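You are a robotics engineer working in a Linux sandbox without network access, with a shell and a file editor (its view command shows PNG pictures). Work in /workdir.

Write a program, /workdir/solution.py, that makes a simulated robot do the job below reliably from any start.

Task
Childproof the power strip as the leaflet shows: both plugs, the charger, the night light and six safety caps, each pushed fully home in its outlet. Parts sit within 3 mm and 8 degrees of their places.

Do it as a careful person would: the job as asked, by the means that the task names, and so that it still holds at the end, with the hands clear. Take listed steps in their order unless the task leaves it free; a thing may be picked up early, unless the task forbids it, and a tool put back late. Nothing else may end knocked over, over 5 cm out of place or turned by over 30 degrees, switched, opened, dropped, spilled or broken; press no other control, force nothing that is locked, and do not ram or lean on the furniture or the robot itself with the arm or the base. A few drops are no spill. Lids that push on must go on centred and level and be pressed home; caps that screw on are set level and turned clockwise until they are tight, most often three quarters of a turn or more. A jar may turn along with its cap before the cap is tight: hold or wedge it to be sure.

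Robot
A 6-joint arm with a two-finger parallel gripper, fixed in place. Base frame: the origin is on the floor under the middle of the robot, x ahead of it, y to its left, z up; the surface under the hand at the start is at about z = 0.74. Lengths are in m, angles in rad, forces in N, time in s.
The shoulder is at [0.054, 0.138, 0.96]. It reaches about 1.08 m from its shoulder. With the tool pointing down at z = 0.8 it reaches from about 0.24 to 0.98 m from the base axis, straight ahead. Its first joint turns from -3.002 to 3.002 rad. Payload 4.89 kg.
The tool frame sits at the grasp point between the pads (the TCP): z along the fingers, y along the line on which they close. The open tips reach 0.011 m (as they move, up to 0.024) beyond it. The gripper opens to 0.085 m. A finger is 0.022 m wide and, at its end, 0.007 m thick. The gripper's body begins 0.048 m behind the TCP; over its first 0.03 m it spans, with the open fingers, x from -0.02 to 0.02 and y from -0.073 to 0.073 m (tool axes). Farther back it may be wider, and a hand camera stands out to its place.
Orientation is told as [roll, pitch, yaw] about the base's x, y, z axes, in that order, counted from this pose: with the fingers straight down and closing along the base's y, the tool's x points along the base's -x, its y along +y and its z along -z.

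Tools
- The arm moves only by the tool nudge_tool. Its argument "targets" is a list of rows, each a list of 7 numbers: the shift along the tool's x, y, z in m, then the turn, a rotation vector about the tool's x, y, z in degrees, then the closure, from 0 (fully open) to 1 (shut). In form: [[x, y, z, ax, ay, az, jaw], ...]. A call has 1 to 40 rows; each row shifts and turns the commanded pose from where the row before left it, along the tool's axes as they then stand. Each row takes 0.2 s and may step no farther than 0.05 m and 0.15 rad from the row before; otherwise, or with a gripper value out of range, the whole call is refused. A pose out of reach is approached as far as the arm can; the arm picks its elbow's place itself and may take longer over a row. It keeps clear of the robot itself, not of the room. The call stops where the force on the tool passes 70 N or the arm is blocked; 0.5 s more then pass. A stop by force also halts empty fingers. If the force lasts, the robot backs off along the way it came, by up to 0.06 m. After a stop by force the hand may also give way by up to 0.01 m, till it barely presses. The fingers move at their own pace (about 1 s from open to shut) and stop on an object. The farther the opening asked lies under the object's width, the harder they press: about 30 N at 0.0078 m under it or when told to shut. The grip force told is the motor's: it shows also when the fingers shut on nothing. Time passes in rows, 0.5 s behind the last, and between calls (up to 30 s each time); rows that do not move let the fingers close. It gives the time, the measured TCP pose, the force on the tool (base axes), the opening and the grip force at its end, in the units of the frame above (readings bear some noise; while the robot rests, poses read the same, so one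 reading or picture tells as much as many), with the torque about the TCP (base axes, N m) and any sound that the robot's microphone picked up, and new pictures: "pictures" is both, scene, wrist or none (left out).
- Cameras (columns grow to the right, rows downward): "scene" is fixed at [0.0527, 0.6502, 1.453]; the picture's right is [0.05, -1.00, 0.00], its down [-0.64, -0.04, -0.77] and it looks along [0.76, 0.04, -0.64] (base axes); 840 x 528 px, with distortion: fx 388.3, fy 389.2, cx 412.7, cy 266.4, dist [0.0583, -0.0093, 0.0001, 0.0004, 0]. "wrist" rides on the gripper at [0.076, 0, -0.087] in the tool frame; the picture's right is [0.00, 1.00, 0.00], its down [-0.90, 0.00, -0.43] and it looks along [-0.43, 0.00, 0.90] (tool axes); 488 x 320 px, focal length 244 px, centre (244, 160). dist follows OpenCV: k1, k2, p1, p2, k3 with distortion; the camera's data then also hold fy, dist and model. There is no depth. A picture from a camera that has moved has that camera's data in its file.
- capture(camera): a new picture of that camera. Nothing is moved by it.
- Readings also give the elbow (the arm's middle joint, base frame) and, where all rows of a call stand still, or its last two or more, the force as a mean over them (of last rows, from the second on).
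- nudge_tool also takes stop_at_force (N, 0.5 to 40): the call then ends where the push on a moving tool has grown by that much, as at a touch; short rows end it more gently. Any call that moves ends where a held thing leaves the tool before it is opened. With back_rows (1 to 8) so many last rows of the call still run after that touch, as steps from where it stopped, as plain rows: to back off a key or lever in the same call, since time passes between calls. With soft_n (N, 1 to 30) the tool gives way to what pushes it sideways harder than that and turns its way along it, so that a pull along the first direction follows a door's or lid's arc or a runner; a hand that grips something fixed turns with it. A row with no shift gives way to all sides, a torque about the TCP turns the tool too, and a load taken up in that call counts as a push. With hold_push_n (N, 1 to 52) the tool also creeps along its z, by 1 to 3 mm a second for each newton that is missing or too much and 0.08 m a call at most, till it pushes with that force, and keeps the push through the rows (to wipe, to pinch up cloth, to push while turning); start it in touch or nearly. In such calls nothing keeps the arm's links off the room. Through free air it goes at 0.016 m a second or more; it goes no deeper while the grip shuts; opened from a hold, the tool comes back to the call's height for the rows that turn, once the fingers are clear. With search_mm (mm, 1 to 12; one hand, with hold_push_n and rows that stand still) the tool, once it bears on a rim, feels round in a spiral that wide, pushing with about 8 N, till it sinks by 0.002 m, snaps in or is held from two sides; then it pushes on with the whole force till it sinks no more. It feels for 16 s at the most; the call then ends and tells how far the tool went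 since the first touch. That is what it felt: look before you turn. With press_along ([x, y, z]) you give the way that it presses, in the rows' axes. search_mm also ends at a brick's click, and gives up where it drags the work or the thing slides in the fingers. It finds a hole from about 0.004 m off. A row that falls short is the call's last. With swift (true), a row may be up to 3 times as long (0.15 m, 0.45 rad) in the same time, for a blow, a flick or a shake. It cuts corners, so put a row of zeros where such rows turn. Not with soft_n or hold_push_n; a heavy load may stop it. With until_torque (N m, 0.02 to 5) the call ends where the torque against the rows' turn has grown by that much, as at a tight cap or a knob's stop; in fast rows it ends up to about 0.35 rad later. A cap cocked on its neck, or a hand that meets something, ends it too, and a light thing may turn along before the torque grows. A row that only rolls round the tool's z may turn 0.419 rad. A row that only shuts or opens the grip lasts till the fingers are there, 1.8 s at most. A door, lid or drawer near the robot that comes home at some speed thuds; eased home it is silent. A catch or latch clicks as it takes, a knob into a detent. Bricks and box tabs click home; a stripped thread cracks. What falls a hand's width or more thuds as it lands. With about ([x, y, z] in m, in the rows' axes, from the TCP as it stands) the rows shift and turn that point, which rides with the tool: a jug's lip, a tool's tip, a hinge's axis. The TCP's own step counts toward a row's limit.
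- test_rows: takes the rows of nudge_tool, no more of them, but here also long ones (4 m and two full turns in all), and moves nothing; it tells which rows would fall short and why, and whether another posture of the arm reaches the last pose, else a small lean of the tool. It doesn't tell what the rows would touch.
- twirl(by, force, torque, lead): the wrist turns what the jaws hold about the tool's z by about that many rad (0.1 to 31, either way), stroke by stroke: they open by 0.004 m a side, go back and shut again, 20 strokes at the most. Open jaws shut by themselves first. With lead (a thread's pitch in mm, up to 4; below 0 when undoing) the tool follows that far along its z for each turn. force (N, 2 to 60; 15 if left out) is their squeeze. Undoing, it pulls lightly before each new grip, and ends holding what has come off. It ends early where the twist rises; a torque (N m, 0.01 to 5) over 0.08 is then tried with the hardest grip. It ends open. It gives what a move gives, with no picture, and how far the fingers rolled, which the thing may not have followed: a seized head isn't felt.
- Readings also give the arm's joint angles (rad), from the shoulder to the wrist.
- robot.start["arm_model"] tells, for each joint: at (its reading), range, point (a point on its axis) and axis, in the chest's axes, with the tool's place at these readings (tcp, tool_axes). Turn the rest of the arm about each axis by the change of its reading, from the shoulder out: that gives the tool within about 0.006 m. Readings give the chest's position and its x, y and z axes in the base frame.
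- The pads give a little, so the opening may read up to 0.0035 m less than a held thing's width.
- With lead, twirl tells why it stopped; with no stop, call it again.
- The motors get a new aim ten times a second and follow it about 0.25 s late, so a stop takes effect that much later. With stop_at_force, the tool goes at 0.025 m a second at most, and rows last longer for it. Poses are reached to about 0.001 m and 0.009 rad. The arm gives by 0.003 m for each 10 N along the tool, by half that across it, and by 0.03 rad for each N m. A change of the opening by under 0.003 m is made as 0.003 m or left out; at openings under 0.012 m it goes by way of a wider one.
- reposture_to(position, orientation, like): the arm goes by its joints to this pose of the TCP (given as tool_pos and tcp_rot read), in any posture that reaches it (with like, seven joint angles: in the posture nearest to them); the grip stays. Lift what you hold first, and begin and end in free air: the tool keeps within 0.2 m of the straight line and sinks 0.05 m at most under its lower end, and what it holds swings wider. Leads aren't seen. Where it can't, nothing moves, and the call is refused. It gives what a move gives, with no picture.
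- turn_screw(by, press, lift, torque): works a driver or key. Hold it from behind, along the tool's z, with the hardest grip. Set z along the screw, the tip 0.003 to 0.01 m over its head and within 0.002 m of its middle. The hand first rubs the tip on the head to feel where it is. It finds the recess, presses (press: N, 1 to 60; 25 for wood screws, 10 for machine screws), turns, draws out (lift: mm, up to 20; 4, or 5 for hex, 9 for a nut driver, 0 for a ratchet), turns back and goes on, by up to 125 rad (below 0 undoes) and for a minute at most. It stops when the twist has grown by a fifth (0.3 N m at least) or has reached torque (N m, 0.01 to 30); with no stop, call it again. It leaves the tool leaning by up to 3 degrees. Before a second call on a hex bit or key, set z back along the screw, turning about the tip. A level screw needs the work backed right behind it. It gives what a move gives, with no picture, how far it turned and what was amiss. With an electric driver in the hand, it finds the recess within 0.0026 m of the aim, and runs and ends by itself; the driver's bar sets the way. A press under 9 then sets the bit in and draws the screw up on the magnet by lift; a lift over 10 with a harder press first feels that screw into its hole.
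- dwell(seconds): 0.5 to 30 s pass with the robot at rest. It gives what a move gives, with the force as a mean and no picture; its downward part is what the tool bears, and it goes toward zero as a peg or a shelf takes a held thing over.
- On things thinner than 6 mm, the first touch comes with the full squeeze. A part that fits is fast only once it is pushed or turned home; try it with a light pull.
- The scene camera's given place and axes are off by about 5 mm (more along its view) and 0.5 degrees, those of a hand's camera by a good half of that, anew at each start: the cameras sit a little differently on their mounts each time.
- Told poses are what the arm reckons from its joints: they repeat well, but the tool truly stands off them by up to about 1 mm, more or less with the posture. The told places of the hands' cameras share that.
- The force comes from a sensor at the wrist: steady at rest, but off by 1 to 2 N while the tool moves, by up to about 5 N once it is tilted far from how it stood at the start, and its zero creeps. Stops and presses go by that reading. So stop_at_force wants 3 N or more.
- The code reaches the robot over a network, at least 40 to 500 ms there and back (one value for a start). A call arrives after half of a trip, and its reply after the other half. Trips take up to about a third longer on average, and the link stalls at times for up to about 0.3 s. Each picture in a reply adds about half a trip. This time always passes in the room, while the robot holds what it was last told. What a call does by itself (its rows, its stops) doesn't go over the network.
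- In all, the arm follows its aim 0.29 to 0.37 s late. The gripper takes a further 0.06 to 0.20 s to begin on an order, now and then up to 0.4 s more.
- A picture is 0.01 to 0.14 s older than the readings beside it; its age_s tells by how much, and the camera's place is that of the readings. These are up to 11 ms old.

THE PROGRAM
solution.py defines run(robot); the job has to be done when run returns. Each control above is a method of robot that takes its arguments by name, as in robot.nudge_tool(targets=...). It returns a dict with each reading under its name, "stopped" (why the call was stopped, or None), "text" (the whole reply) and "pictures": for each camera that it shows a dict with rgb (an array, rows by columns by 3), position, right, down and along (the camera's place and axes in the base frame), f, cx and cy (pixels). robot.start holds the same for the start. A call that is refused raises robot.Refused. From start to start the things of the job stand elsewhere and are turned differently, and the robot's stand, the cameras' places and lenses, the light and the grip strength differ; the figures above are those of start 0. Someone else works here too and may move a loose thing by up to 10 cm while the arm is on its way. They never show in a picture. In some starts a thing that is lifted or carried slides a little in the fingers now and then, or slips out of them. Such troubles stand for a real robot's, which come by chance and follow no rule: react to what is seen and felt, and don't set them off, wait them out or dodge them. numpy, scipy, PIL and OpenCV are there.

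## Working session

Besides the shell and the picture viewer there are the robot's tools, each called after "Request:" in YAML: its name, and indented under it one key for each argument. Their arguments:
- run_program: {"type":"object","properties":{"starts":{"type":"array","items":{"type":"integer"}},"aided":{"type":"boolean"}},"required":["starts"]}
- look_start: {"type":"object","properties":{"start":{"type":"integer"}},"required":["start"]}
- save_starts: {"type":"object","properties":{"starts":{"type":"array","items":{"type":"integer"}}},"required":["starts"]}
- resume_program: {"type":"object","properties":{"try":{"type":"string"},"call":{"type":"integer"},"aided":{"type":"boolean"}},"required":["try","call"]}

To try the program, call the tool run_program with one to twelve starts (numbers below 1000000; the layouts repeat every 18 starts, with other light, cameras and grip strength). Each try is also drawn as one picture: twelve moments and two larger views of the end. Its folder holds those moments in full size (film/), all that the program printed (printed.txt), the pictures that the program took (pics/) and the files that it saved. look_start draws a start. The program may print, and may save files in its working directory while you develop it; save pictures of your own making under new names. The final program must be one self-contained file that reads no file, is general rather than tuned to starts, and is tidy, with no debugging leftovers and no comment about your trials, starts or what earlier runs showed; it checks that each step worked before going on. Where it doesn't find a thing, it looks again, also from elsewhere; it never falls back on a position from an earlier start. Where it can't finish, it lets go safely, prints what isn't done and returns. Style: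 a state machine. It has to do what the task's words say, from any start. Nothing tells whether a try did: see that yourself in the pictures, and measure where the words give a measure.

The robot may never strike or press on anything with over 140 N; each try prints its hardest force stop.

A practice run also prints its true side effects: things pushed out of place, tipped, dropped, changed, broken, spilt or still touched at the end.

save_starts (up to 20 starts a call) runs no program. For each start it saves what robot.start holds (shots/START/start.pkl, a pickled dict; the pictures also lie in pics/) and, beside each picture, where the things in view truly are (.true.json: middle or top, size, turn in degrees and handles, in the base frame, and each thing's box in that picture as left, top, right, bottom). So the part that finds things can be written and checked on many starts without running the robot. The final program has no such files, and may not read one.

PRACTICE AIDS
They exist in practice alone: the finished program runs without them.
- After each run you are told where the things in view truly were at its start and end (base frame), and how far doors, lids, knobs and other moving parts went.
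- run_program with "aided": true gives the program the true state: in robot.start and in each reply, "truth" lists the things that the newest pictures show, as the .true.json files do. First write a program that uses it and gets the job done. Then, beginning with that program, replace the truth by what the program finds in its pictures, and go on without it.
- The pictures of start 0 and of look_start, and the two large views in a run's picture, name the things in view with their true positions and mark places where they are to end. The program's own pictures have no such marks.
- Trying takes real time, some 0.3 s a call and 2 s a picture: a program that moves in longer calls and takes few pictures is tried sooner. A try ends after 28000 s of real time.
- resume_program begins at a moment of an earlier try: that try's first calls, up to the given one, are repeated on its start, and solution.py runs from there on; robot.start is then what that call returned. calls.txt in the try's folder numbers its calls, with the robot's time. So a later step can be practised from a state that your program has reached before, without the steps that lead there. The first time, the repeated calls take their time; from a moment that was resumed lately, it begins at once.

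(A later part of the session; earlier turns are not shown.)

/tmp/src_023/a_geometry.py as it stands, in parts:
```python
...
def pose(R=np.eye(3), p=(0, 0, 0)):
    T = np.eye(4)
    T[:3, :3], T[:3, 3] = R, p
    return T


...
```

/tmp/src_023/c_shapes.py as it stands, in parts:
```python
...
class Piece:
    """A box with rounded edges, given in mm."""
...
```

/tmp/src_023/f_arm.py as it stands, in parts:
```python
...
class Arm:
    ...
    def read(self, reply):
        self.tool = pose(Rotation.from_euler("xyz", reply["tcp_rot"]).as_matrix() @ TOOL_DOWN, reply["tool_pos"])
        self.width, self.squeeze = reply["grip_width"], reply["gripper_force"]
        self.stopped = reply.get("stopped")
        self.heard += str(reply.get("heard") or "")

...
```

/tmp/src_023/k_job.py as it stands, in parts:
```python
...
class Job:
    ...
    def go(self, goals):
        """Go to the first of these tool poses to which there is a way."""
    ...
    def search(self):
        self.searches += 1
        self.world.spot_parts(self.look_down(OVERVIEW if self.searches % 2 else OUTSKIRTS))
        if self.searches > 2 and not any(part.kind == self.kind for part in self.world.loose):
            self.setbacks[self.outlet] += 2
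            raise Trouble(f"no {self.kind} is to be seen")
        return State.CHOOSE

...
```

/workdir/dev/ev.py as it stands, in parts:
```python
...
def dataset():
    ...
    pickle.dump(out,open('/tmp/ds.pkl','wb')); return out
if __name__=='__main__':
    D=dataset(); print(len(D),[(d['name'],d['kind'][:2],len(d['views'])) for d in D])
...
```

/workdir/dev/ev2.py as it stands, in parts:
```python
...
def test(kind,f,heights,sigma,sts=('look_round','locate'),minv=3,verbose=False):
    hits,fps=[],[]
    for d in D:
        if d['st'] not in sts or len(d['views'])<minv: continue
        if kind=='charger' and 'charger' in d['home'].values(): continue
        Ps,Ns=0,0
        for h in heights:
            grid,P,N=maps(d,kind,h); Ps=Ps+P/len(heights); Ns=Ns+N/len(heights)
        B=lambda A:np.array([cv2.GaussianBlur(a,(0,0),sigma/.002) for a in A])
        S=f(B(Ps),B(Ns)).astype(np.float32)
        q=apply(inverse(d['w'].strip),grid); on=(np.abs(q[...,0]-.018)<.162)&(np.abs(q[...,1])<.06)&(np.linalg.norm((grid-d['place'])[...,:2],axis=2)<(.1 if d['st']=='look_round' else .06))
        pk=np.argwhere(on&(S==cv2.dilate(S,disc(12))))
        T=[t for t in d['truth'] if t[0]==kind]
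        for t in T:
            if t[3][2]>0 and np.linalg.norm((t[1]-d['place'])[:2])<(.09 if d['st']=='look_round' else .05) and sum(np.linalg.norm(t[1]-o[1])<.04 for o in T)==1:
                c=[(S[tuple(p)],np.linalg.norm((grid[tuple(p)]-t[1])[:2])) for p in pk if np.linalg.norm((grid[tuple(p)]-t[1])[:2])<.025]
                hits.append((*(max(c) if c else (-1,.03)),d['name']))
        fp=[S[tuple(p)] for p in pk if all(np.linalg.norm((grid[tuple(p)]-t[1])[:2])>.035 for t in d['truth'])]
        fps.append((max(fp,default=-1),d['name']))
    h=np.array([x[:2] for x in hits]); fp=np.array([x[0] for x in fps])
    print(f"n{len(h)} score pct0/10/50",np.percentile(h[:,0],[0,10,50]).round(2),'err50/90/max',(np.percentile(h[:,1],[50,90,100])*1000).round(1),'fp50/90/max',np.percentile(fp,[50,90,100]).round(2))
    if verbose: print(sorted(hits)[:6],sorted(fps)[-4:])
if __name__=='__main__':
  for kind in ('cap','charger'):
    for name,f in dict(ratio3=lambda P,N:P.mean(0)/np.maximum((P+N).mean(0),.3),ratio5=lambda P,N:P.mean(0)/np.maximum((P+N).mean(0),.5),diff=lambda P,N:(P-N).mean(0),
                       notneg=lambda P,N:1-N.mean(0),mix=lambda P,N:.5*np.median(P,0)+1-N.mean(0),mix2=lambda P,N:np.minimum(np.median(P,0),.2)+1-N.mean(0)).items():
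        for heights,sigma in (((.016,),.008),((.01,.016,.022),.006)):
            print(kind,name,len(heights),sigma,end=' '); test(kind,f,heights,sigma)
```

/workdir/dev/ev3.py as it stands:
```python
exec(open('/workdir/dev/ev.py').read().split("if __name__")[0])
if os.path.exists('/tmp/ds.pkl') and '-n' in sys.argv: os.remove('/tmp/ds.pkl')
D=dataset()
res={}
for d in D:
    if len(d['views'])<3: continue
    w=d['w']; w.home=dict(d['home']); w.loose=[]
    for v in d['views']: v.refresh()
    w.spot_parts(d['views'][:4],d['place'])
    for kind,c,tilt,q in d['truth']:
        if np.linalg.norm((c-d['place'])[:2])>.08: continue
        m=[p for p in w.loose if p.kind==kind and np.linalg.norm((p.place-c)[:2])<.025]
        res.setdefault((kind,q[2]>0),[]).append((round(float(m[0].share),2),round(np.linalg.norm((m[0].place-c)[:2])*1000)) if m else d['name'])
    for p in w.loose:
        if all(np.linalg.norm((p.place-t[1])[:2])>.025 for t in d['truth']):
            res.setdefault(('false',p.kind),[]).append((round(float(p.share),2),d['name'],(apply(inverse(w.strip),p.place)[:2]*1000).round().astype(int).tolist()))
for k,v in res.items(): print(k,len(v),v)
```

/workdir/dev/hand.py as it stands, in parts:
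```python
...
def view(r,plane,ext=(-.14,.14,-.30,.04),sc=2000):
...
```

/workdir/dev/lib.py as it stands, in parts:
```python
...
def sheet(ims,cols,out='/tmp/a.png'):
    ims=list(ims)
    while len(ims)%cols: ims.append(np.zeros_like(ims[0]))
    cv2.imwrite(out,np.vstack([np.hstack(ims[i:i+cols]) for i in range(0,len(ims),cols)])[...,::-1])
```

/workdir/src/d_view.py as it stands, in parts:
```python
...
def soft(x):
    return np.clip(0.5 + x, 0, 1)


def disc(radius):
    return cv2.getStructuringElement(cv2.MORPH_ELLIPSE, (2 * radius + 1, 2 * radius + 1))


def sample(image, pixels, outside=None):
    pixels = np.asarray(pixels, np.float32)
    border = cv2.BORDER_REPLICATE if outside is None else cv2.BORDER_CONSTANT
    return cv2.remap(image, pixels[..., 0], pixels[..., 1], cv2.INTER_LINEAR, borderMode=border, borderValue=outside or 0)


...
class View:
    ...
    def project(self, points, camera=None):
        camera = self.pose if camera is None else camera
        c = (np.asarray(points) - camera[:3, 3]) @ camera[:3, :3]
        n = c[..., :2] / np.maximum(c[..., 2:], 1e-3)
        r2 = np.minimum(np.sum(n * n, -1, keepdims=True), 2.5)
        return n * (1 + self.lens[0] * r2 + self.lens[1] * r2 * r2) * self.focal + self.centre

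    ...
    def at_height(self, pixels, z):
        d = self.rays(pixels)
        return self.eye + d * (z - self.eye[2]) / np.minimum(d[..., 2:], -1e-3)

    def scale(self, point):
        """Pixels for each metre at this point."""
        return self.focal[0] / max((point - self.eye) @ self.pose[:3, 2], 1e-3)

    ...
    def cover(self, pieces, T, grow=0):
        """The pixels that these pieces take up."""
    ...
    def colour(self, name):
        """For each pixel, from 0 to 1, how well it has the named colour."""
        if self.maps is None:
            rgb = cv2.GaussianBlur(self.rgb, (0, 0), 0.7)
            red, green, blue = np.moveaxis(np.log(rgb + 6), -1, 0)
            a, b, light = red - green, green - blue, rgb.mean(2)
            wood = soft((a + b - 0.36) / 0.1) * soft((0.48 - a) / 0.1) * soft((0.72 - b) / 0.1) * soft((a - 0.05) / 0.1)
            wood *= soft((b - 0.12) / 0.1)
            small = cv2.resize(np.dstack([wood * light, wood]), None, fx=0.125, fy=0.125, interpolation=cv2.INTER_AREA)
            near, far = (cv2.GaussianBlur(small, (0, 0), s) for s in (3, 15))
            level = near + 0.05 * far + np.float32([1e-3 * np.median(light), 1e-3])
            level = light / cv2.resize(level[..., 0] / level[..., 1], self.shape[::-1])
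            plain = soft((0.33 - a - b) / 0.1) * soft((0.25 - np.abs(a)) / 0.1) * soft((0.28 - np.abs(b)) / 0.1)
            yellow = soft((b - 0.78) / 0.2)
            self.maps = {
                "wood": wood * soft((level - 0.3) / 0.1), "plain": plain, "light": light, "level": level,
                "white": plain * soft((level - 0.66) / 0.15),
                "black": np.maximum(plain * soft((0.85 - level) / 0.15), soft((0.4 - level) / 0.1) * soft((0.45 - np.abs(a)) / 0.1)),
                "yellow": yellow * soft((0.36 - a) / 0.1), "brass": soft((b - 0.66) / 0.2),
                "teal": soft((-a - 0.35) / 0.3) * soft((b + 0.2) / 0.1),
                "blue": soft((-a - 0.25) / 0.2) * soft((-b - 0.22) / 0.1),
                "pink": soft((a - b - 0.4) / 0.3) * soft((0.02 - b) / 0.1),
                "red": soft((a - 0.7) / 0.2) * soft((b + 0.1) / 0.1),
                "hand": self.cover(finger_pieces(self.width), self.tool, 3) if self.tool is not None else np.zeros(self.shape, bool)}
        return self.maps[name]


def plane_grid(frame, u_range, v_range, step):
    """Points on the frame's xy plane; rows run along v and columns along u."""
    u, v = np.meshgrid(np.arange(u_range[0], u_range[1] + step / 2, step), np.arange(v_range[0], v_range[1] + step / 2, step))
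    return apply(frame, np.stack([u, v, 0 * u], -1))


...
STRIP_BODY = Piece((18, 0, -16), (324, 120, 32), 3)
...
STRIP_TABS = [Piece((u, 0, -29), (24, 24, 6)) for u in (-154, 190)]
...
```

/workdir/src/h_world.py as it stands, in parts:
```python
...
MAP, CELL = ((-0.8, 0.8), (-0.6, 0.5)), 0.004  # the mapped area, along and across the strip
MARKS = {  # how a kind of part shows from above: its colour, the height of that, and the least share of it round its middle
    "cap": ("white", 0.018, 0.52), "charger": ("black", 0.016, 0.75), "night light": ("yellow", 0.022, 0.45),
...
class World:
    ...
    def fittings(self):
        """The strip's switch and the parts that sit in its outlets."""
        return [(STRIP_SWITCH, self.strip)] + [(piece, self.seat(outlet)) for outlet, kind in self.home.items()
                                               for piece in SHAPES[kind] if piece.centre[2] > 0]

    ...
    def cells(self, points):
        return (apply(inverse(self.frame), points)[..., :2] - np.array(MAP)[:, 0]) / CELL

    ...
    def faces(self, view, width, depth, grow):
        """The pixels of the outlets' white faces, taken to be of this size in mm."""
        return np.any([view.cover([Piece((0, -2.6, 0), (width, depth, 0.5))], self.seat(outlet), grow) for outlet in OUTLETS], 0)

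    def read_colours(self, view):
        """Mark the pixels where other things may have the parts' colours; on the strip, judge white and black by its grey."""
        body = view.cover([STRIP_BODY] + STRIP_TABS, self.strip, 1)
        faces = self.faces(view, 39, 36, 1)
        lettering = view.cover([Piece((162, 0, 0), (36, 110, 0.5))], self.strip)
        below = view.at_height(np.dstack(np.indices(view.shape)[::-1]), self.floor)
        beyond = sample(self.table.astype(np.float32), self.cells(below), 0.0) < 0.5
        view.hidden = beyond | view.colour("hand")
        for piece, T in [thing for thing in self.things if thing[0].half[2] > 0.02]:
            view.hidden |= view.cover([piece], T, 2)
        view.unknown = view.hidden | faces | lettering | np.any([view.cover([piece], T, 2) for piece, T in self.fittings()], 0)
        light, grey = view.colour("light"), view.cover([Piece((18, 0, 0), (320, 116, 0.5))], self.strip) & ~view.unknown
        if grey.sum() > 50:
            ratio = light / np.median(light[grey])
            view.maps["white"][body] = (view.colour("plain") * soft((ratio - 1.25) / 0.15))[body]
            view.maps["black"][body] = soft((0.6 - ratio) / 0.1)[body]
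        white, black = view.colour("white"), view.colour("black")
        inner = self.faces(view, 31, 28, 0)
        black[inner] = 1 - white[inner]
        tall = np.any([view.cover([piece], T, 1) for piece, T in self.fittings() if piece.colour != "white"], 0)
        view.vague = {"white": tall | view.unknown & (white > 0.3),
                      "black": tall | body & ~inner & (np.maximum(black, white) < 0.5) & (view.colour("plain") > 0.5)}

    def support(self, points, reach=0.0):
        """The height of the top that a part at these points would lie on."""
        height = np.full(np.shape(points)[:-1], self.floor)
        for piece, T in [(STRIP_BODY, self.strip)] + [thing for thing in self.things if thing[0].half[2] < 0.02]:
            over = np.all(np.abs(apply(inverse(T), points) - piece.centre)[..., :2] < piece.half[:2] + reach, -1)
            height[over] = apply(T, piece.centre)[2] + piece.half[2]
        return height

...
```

```bash
cd /workdir; cat > dev/ev4.py <<'EOF'
exec(open('/workdir/dev/ev.py').read().split("if __name__")[0])
D=dataset(); ims=[]
for name in sys.argv[1:]:
    d=[d for d in D if d['name']==name][0]; w=d['w']; w.home=dict(d['home'])
    g=plane_grid(w.strip@pose(p=Z*.0),(-.16,.19),(-.08,.08),.0008)[::-1]
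    for v in d['views'][:3]:
        im=sample(v.raw,v.project(g),0).copy()
        for k,c,t,q in d['truth']:
            cv2.circle(im,(int((q[0]+.16)/.0008),int((.08-q[1])/.0008)),2,(255,0,0),-1)
        cv2.putText(im,name,(2,12),0,.45,(255,255,0),1); ims.append(im)
sheet(ims,3)
EOF
python3 dev/ev4.py 43#201 43#457 44#456 47#357 47#405
```

```text
(no output)
```

View /tmp/a.png

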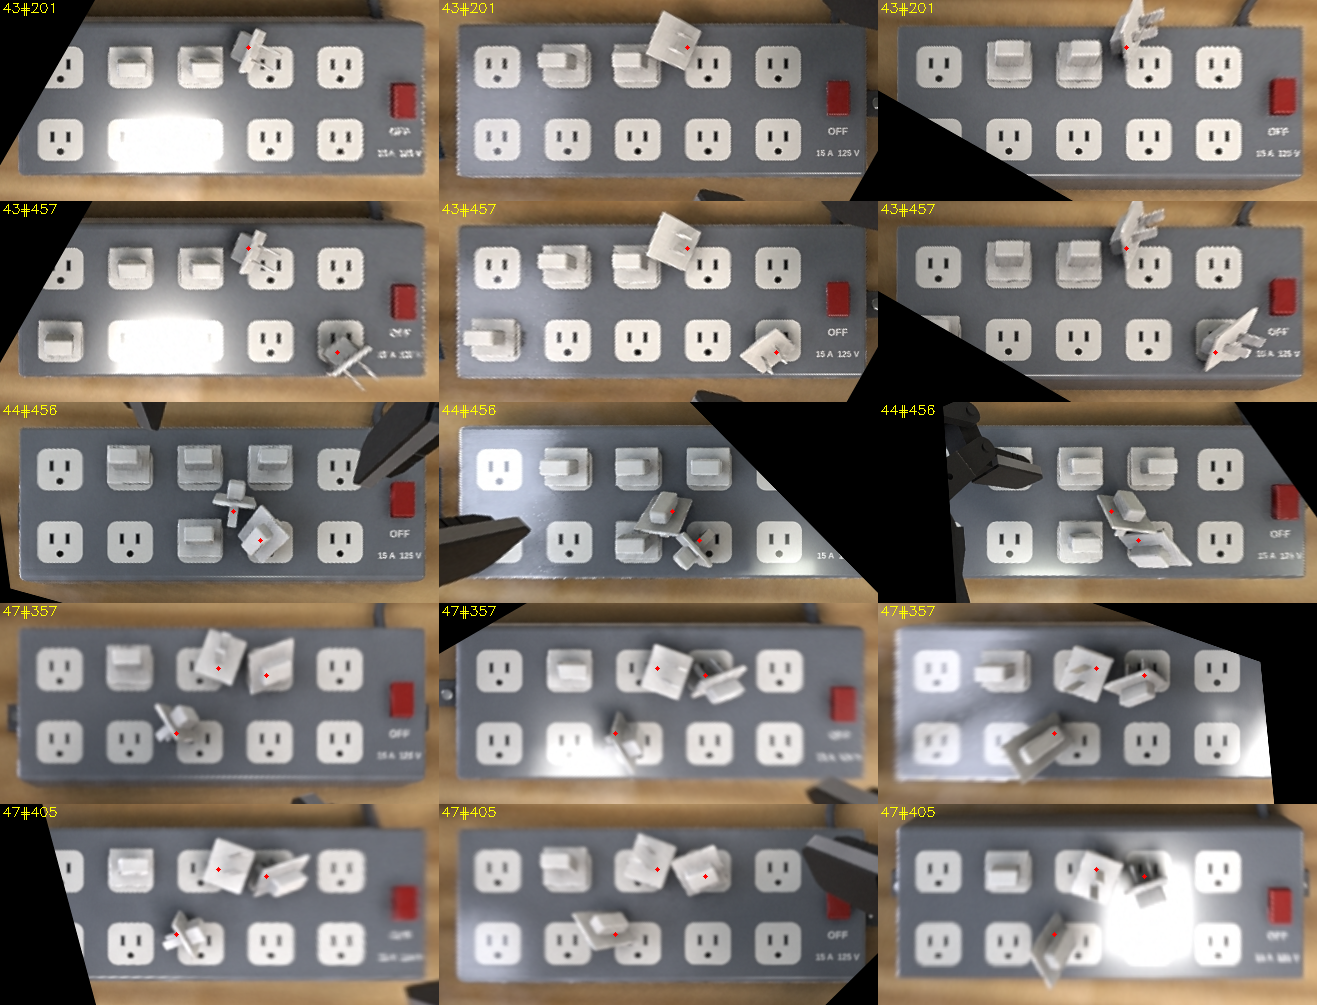

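```bash
cd /workdir; cat > dev/ev5.py <<'EOF'
exec(open('/workdir/dev/ev.py').read().split("if __name__")[0])
D=dataset(); ims=[]
for name in sys.argv[1:]:
    d=[d for d in D if d['name']==name][0]; w=d['w']; w.home=dict(d['home'])
    g=plane_grid(w.strip@pose(p=Z*.0),(-.16,.19),(-.08,.08),.0008)[::-1]
    for v in d['views'][:3]:
        rgb=cv2.GaussianBlur(v.rgb,(0,0),1)
        c=sample(rgb[...,2]-rgb[...,0],v.project(g),0)
        sat=sample(np.float32(v.raw.max(2)>=250),v.project(g),0)
        im=np.dstack([np.clip(128-c*6,0,255),np.clip(128-abs(c)*3,0,255)+sat*127,np.clip(128+c*6,0,255)]).astype(np.uint8).copy()
        cv2.putText(im,name,(2,12),0,.45,(255,255,0),1); ims.append(im)
sheet(ims,3)
EOF
python3 dev/ev5.py 43#201 41#264 44#456 47#357 47#405
```

```text
(no output)
```

View /tmp/a.png

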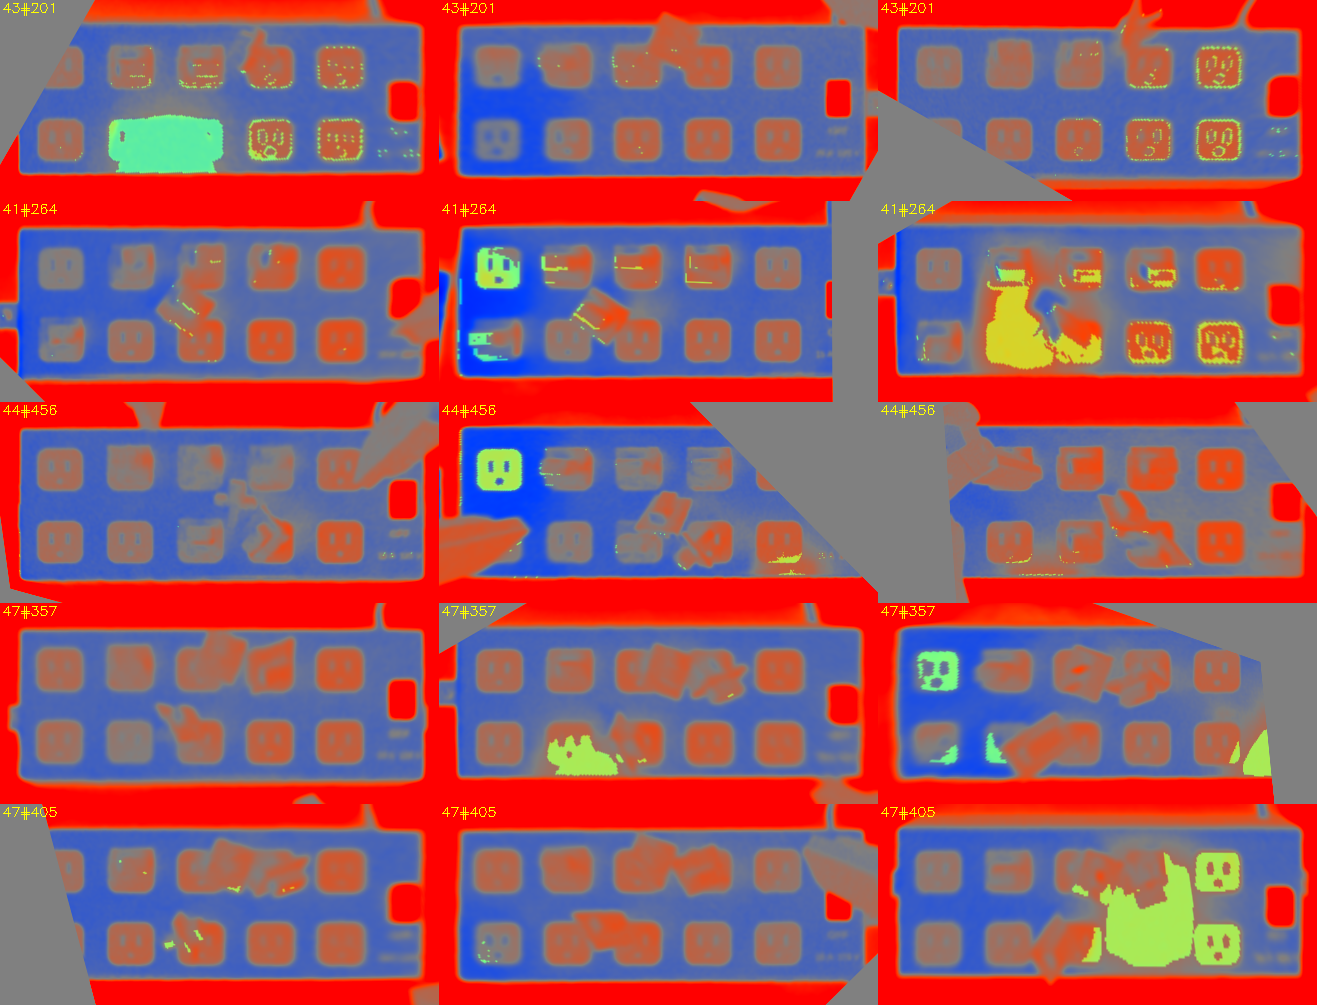

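```bash
cd /workdir; python3 - <<'EOF'
def sub(f,a,b):
    s=open(f).read(); assert s.count(a)==1,(f,a,s.count(a)); open(f,'w').write(s.replace(a,b))
s=open('src/h_world.py').read()
a=s.index('    def read_colours'); b=s.index('    def support')
s=s[:a]+'''    def read_colours(self, view):
        """Mark the pixels where other things may have the parts' colours; on the strip, judge white and black by its grey."""
        body, inner = view.cover([STRIP_BODY] + STRIP_TABS, self.strip, 1), self.faces(view, 31, 28, 0)
        lettering = view.cover([Piece((162, 0, 0), (36, 110, 0.5))], self.strip)
        below = view.at_height(np.dstack(np.indices(view.shape)[::-1]), self.floor)
        view.hidden = view.colour("hand") | (sample(self.table.astype(np.float32), self.cells(below), 0.0) < 0.5)
        for piece, T in [thing for thing in self.things if thing[0].half[2] > 0.02]:
            view.hidden |= view.cover([piece], T, 2)
        fitted = [(piece.colour, view.cover([piece], T, 2)) for piece, T in self.fittings()]
        view.unknown = np.any([view.hidden, self.faces(view, 39, 36, 1), lettering] + [mask for _, mask in fitted], 0)
        light, warmth, white, black, plain = map(view.colour, ("light", "warmth", "white", "black", "plain"))
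        grey = view.cover([Piece((18, 0, 0), (320, 116, 0.5))], self.strip) & ~view.unknown
        if grey.sum() > 50:
            ratio, warmer = light / np.median(light[grey]), warmth - np.median(warmth[grey])
            white[body] = (plain * soft((ratio - RATIO) / 0.15) * soft((warmer - WARM) / 0.03))[body]
            black[body] = np.where(inner, 1 - white, soft((0.6 - ratio) / 0.1))[body]
        glare = cv2.erode(np.uint8(body & (view.raw.max(2) > 248)), disc(2))
        glare = cv2.dilate(glare, disc(2 + int(GLARE * view.scale(self.strip[:3, 3]).clip(0, 2000)))) > 0
        masked = np.any([glare & body] + [mask for colour, mask in fitted if colour != "white"], 0)
        view.vague = {"white": masked | view.unknown & (white > 0.3),
                      "black": masked | body & ~inner & (np.maximum(black, white) < 0.5) & (plain > 0.5)}

'''+s[b:]
s=s.replace('MARKS = {','RATIO,WARM,GLARE=0.8,0.07,0.012\nMARKS = {')
open('src/h_world.py','w').write(s)
sub('src/d_view.py','"light": light, "level": level,','"light": light, "level": level, "warmth": a + b,')
sub('dev/ev3.py','res={}\nfor d in D:','def go(verbose):\n res={}\n for d in D:')
sub('dev/ev3.py',"for k,v in res.items(): print(k,len(v),v)",""" if verbose:
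    for k,v in res.items(): print(k,len(v),v)
 h=res['cap',True]; g=np.array([x for x in h if not isinstance(x,str)]); f=sorted(x[0] for x in res.get(('false','cap'),[]))
 print('missed',len(h)-len(g),'score',np.percentile(g[:,0],[10,25,50]),'err',np.percentile(g[:,1],[50,90,100]),'false',len(f),f[-8:],'charger',[x if isinstance(x,str) else x[0] for x in res['charger',True]],res.get(('false','charger')))
if '-v' in sys.argv: go(True)
else:
  for RATIO,WARM,GLARE in [(.8,.07,.012),(.8,.1,.012),(.8,.13,.012),(1.0,.1,.012),(.6,.1,.012),(.8,.1,.02)]:
    print(RATIO,WARM,GLARE,end=' '); go(False)
""")
EOF
python3 dev/ev3.py
```

```text
0.8 0.07 0.012 missed 15 score [0.611  0.6925 0.74  ] err [ 4.   9.3 24. ] false 0 [] charger [0.81, 0.9, 0.9, 0.94, 0.85, 0.91, 0.85, 0.9, 0.97] None
0.8 0.1 0.012 missed 27 score [0.535 0.55  0.59 ] err [ 6.  9. 11.] false 0 [] charger [0.87, 0.94, 0.94, 0.96, 0.87, 0.93, 0.87, 0.92, 0.98] [(0.9, '41#98', [-49, -24]), (0.82, '41#264', [-114, -27]), (0.81, '41#294', [-117, -25]), (0.82, '43#185', [-98, -32]), (0.83, '43#201', [-99, -31]), (0.8, '43#457', [-104, 17]), (0.81, '43#473', [-104, 17]), (0.77, '43#349', [-102, 30]), (0.76, '44#338', [-97, -43]), (0.83, '47#151', [-106, -21]), (0.76, '47#174', [-99, 30]), (0.86, '47#211', [-104, 33]), (0.87, '47#225', [-95, 34]), (0.92, '47#405', [-106, -24]), (0.89, '47#419', [-97, -28]), (0.82, '47#429', [-104, -21]), (0.93, '47#217', [-90, -25])]
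0.8 0.13 0.012 missed 71 score [0.54  0.555 0.58 ] err [5.5 6.7 7. ] false 0 [] charger ['41#508', '41#522', 0.98, 0.97, '41#739', 0.96, '41#528', 0.97, '43#688'] [(1.0, '41#98', [-49, -26]), (0.83, '41#196', [-12, 17]), (0.94, '41#264', [-53, -33]), (0.96, '41#294', [-108, 25]), (0.96, '41#359', [-47, -45]), (0.85, '41#442', [59, 17]), (1.0, '41#508', [-111, 21]), (0.99, '41#522', [-112, 29]), (0.96, '41#688', [1, -22]), (0.97, '41#739', [-60, 22]), (0.93, '41#528', [-108, 21]), (0.98, '43#49', [-105, -26]), (0.97, '43#132', [-105, -25]), (1.0, '43#185', [-103, 17]), (1.0, '43#201', [-101, -29]), (0.9, '43#213', [49, -26]), (0.96, '43#244', [-16, 26]), (0.99, '43#329', [-108, 22]), (0.98, '43#343', [-114, -30]), (0.96, '43#357', [-109, 24]), (0.98, '43#385', [-55, 20]), (0.99, '43#436', [-105, 19]), (1.0, '43#457', [-101, 21]), (1.0, '43#473', [-102, 21]), (0.99, '43#652', [-59, 22]), (0.99, '43#688', [-106, 13]), (0.98, '43#169', [-102, -29]), (0.93, '43#207', [-107, 27]), (0.98, '43#335', [-59, -26]), (0.99, '43#349', [-105, 26]), (0.97, '43#363', [-66, 24]), (0.98, '43#442', [-52, -25]), (0.94, '44#48', [-114, 14]), (0.98, '44#132', [-98, 22]), (0.97, '44#182', [-55, 23]), (0.9, '44#251', [-65, 16]), (0.97, '44#275', [41, 25]), (0.97, '44#289', [-59, 20]), (0.97, '44#303', [-107, 16]), (0.99, '44#317', [-66, 17]), (0.98, '44#338', [-103, 13]), (0.99, '44#422', [-49, -29]), (0.96, '44#436', [-54, -32]), (0.96, '44#464', [-97, 21]), (0.99, '44#487', [-66, 22]), (0.93, '44#507', [-47, -27]), (0.97, '44#267', [-111, -27]), (0.93, '44#281', [-55, 20]), (0.89, '44#295', [-3, 21]), (0.88, '44#309', [-13, 27]), (0.97, '44#428', [-97, 10]), (0.92, '44#456', [-50, -28]), (0.96, '47#45', [-101, 17]), (0.99, '47#98', [-108, -36]), (1.0, '47#151', [-103, -24]), (1.0, '47#174', [-109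, 27]), (1.0, '47#211', [-55, -24]), (1.0, '47#225', [-101, 28]), (0.98, '47#235', [-108, -32]), (0.97, '47#304', [-66, 24]), (0.99, '47#357', [-107, -27]), (0.99, '47#371', [-102, 19]), (0.98, '47#385', [-111, 25]), (0.97, '47#395', [-109, -32]), (1.0, '47#405', [-104, -23]), (0.99, '47#419', [-55, -26]), (0.97, '47#429', [-58, 28]), (0.99, '47#451', [-54, -26]), (1.0, '47#652', [-116, 24]), (0.93, '47#703', [-112, 23]), (0.99, '47#129', [-103, -30]), (0.97, '47#217', [-90, -23]), (0.9, '47#363', [-109, -35]), (0.96, '47#377', [-52, -31]), (0.87, '47#411', [-94, -16])]
1.0 0.1 0.012 missed 38 score [0.53 0.55 0.59] err [ 5.  8. 10.] false 0 [] charger [0.98, 0.99, 0.98, 0.98, 0.9, 0.97, 0.92, 0.96, 0.98] [(0.9, '41#98', [-49, -24]), (0.82, '41#264', [-114, -27]), (0.81, '41#294', [-117, -25]), (0.82, '43#185', [-98, -32]), (0.83, '43#201', [-99, -31]), (0.81, '43#457', [-104, 17]), (0.81, '43#473', [-104, 17]), (0.78, '43#349', [-102, 30]), (0.77, '44#338', [-97, -43]), (0.84, '47#151', [-106, -21]), (0.76, '47#174', [-99, 30]), (0.86, '47#211', [-104, 33]), (0.87, '47#225', [-95, 34]), (0.93, '47#405', [-106, -25]), (0.9, '47#419', [-97, -28]), (0.82, '47#429', [-104, -21]), (0.76, '47#652', [-154, -10]), (0.93, '47#217', [-90, -24])]
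0.6 0.1 0.012 missed 26 score [0.54  0.565 0.6  ] err [ 6. 10. 13.] false 0 [] charger ['41#508', 0.92, 0.92, 0.92, 0.84, 0.86, '41#528', 0.92, 0.98] [(0.9, '41#98', [-49, -24]), (0.82, '41#264', [-114, -27]), (0.81, '41#294', [-117, -25]), (0.85, '41#508', [-14, 24]), (0.84, '41#528', [84, -27]), (0.82, '43#185', [-98, -32]), (0.82, '43#201', [-98, -31]), (0.79, '43#457', [-104, 17]), (0.8, '43#473', [-104, 17]), (0.77, '43#349', [-102, 30]), (0.76, '44#338', [-97, -43]), (0.83, '47#151', [-106, -21]), (0.76, '47#174', [-98, 30]), (0.86, '47#211', [-104, 33]), (0.87, '47#225', [-95, 34]), (0.92, '47#405', [-106, -24]), (0.89, '47#419', [-97, -28]), (0.82, '47#429', [-104, -21]), (0.93, '47#217', [-90, -25])]
0.8 0.1 0.02 missed 33 score [0.539 0.55  0.595] err [ 5.5  8.  10. ] false 0 [] charger [0.87, 0.94, 0.95, 0.96, 0.87, 0.93, 0.87, 0.93, 0.98] [(0.9, '41#98', [-49, -24]), (0.82, '41#264', [-115, -27]), (0.81, '41#294', [-117, -25]), (0.82, '43#185', [-98, -32]), (0.83, '43#201', [-99, -31]), (0.8, '43#457', [-104, 17]), (0.81, '43#473', [-104, 17]), (0.77, '43#349', [-102, 30]), (0.76, '44#338', [-97, -43]), (0.83, '47#151', [-106, -21]), (0.76, '47#174', [-100, 30]), (0.84, '47#211', [-105, 35]), (0.87, '47#225', [-95, 34]), (0.92, '47#405', [-106, -24]), (0.89, '47#419', [-97, -28]), (0.77, '47#429', [-106, -20]), (0.92, '47#217', [-95, -26])]
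```

```bash
cd /workdir; python3 - <<'EOF'
def sub(f,a,b):
    s=open(f).read(); assert s.count(a)==1,(f,a,s.count(a)); open(f,'w').write(s.replace(a,b))
sub('src/h_world.py','''            white[body] = (plain * soft((ratio - RATIO) / 0.15) * soft((warmer - WARM) / 0.03))[body]
            black[body] = np.where(inner, 1 - white, soft((0.6 - ratio) / 0.1))[body]
''','''            bright = soft((ratio - 1.25) / 0.15)
            white[body] = (plain * soft((ratio - RATIO) / 0.15) * soft((warmer + BR * bright - WARM) / 0.03))[body]
            black[body] = np.where(inner, 1 - plain * bright, soft((0.6 - ratio) / 0.1))[body]
''')
sub('src/h_world.py','RATIO,WARM,GLARE=0.8,0.07,0.012','RATIO,WARM,GLARE,BR=0.8,0.07,0.012,0')
sub('dev/ev3.py','for RATIO,WARM,GLARE in [(.8,.07,.012),(.8,.1,.012),(.8,.13,.012),(1.0,.1,.012),(.6,.1,.012),(.8,.1,.02)]:\n    print(RATIO,WARM,GLARE,','for RATIO,WARM,GLARE,BR in [(.8,.05,.012,0),(.8,.035,.012,0),(.8,.07,.012,.04),(.8,.06,.012,.06),(.9,.05,.012,.03),(.7,.05,.012,.03),(.8,.05,.006,.03)]:\n    print(RATIO,WARM,GLARE,BR,')
sub('dev/ev3.py',"res.get(('false','charger')))","res.get(('false','charger'),[])[:4])")
EOF
python3 dev/ev3.py
```

```text
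0.8 0.05 0.012 0 missed 13 score [0.639  0.7275 0.78  ] err [ 4. 10. 17.] false 3 [0.52, 0.57, 0.77] charger [0.83, 0.9, 0.89, 0.93, 0.87, 0.92, 0.87, 0.9, 0.97] []
0.8 0.035 0.012 0 missed 10 score [0.652 0.74  0.8  ] err [ 4. 11. 25.] false 10 [0.55, 0.56, 0.59, 0.59, 0.63, 0.7, 0.71, 0.86] charger [0.83, 0.9, 0.89, 0.93, 0.87, 0.91, 0.87, 0.9, 0.96] []
0.8 0.07 0.012 0.04 missed 14 score [0.628 0.725 0.79 ] err [ 4. 10. 13.] false 0 [] charger [0.83, 0.9, 0.9, 0.95, 0.87, 0.92, 0.88, 0.91, 0.97] []
0.8 0.06 0.012 0.06 missed 12 score [0.62 0.73 0.79] err [ 4. 11. 23.] false 1 [0.54] charger [0.83, 0.9, 0.89, 0.93, 0.87, 0.92, 0.87, 0.91, 0.97] []
0.9 0.05 0.012 0.03 missed 11 score [0.61 0.72 0.77] err [ 4. 10. 25.] false 2 [0.53, 0.56] charger [0.89, 0.97, 0.95, 0.96, 0.89, 0.95, 0.89, 0.92, 0.97] []
0.7 0.05 0.012 0.03 missed 15 score [0.684  0.7625 0.81  ] err [ 4.5 11.3 23. ] false 3 [0.53, 0.58, 0.78] charger [0.79, 0.89, 0.88, 0.88, 0.84, 0.88, 0.85, 0.9, 0.97] []
0.8 0.05 0.006 0.03 missed 12 score [0.64 0.76 0.8 ] err [ 4.  9. 18.] false 3 [0.53, 0.58, 0.77] charger [0.83, 0.9, 0.89, 0.93, 0.87, 0.92, 0.87, 0.9, 0.97] []
```

```bash
cd /workdir; python3 - <<'EOF'
def sub(f,a,b):
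    s=open(f).read(); assert s.count(a)==1,(f,a,s.count(a)); open(f,'w').write(s.replace(a,b))
sub('src/h_world.py','RATIO,WARM,GLARE,BR=0.8,0.07,0.012,0\n','')
sub('src/h_world.py','soft((ratio - RATIO) / 0.15) * soft((warmer + BR * bright - WARM) / 0.03)','soft((ratio - 0.85) / 0.15) * soft((warmer + 0.05 * bright - 0.065) / 0.03)')
sub('src/h_world.py','int(GLARE * view.scale(self.strip[:3, 3]).clip(0, 2000))','int(0.008 * min(view.scale(self.strip[:3, 3]), 2000))')
EOF
python3 dev/ev3.py -v
```

```text
('cap', np.True_) 73 [(0.84, 3), (0.94, 3), '41#294', (0.84, 2), (0.86, 2), (0.84, 2), (0.85, 2), (0.86, 2), (0.71, 3), (0.76, 8), (0.81, 3), (0.75, 5), (0.82, 4), (0.77, 9), (0.69, 9), (0.74, 2), (0.79, 4), (0.92, 1), (0.59, 22), (0.85, 2), '44#436', (0.76, 3), '44#464', (0.8, 2), (0.78, 3), (0.75, 4), (0.75, 6), (0.75, 4), (0.81, 3), '44#428', (0.77, 1), '44#456', (0.73, 2), (0.83, 5), (0.9, 5), (0.87, 3), (0.78, 5), (0.64, 3), (0.84, 6), '47#211', (0.7, 10), '47#225', (0.77, 5), (0.56, 7), (0.9, 4), (0.59, 1), (0.81, 0), (0.63, 3), (0.59, 8), (0.9, 4), (0.82, 5), '47#405', (0.73, 9), (0.78, 3), (0.58, 19), (0.86, 9), '47#429', (0.76, 9), (0.73, 3), (0.78, 3), '47#451', (0.65, 9), (0.74, 3), (0.59, 13), (0.91, 2), (0.84, 5), (0.89, 3), '47#217', (0.72, 9), (0.59, 12), (0.79, 1), '47#411', (0.77, 10)]
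('charger', np.True_) 9 [(0.84, 14), (0.92, 16), (0.9, 13), (0.95, 15), (0.88, 13), (0.94, 10), (0.88, 15), (0.91, 10), (0.97, 5)]
('pink plug', np.True_) 3 [(0.86, 4), (0.85, 4), (0.88, 4)]
('teal plug', np.True_) 1 [(0.91, 4)]
('cap', np.False_) 2 [(0.92, 2), (0.78, 5)]
('night light', np.True_) 1 [(0.71, 19)]
('night light', np.False_) 1 [(0.64, 15)]
('teal plug', np.False_) 2 [(0.87, 4), (0.89, 5)]
missed 12 score [0.59 0.73 0.78] err [ 4.  9. 22.] false 0 [] charger [0.84, 0.92, 0.9, 0.95, 0.88, 0.94, 0.88, 0.91, 0.97] []
```

```bash
cd /workdir; python3 - <<'EOF'
import re,glob,numpy as np
d=[];e=[]
for f in glob.glob('runs/02[0-3]*/detail.txt'):
    L=open(f).read().split('\n')
    for a,b in zip(L,L[1:]):
        if 'FNone fing' in a and 'F5 fing' in b:
            z=lambda s:float(re.search(r'fing \[(.*?)\]',s).group(1).split()[2])
            d.append(z(a)-z(b))
    for a,b in zip(L,L[1:]):
        if 'F33 fing' in a and 'F5 fing' in b: e.append(float(re.search(r'fing \[(.*?)\]',b).group(1).split()[2]))
print(len(d),np.percentile(d,[0,1,10,50,90,99,100]))
print(len(e),np.percentile(e,[0,1,10,50,90,99,100]))
EOF
```

```text
133 [-0.1    0.     0.     0.1    0.1    2.376  2.7  ]
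132 [-0.4   -0.369 -0.1    0.2    0.5    8.645  9.4  ]
```

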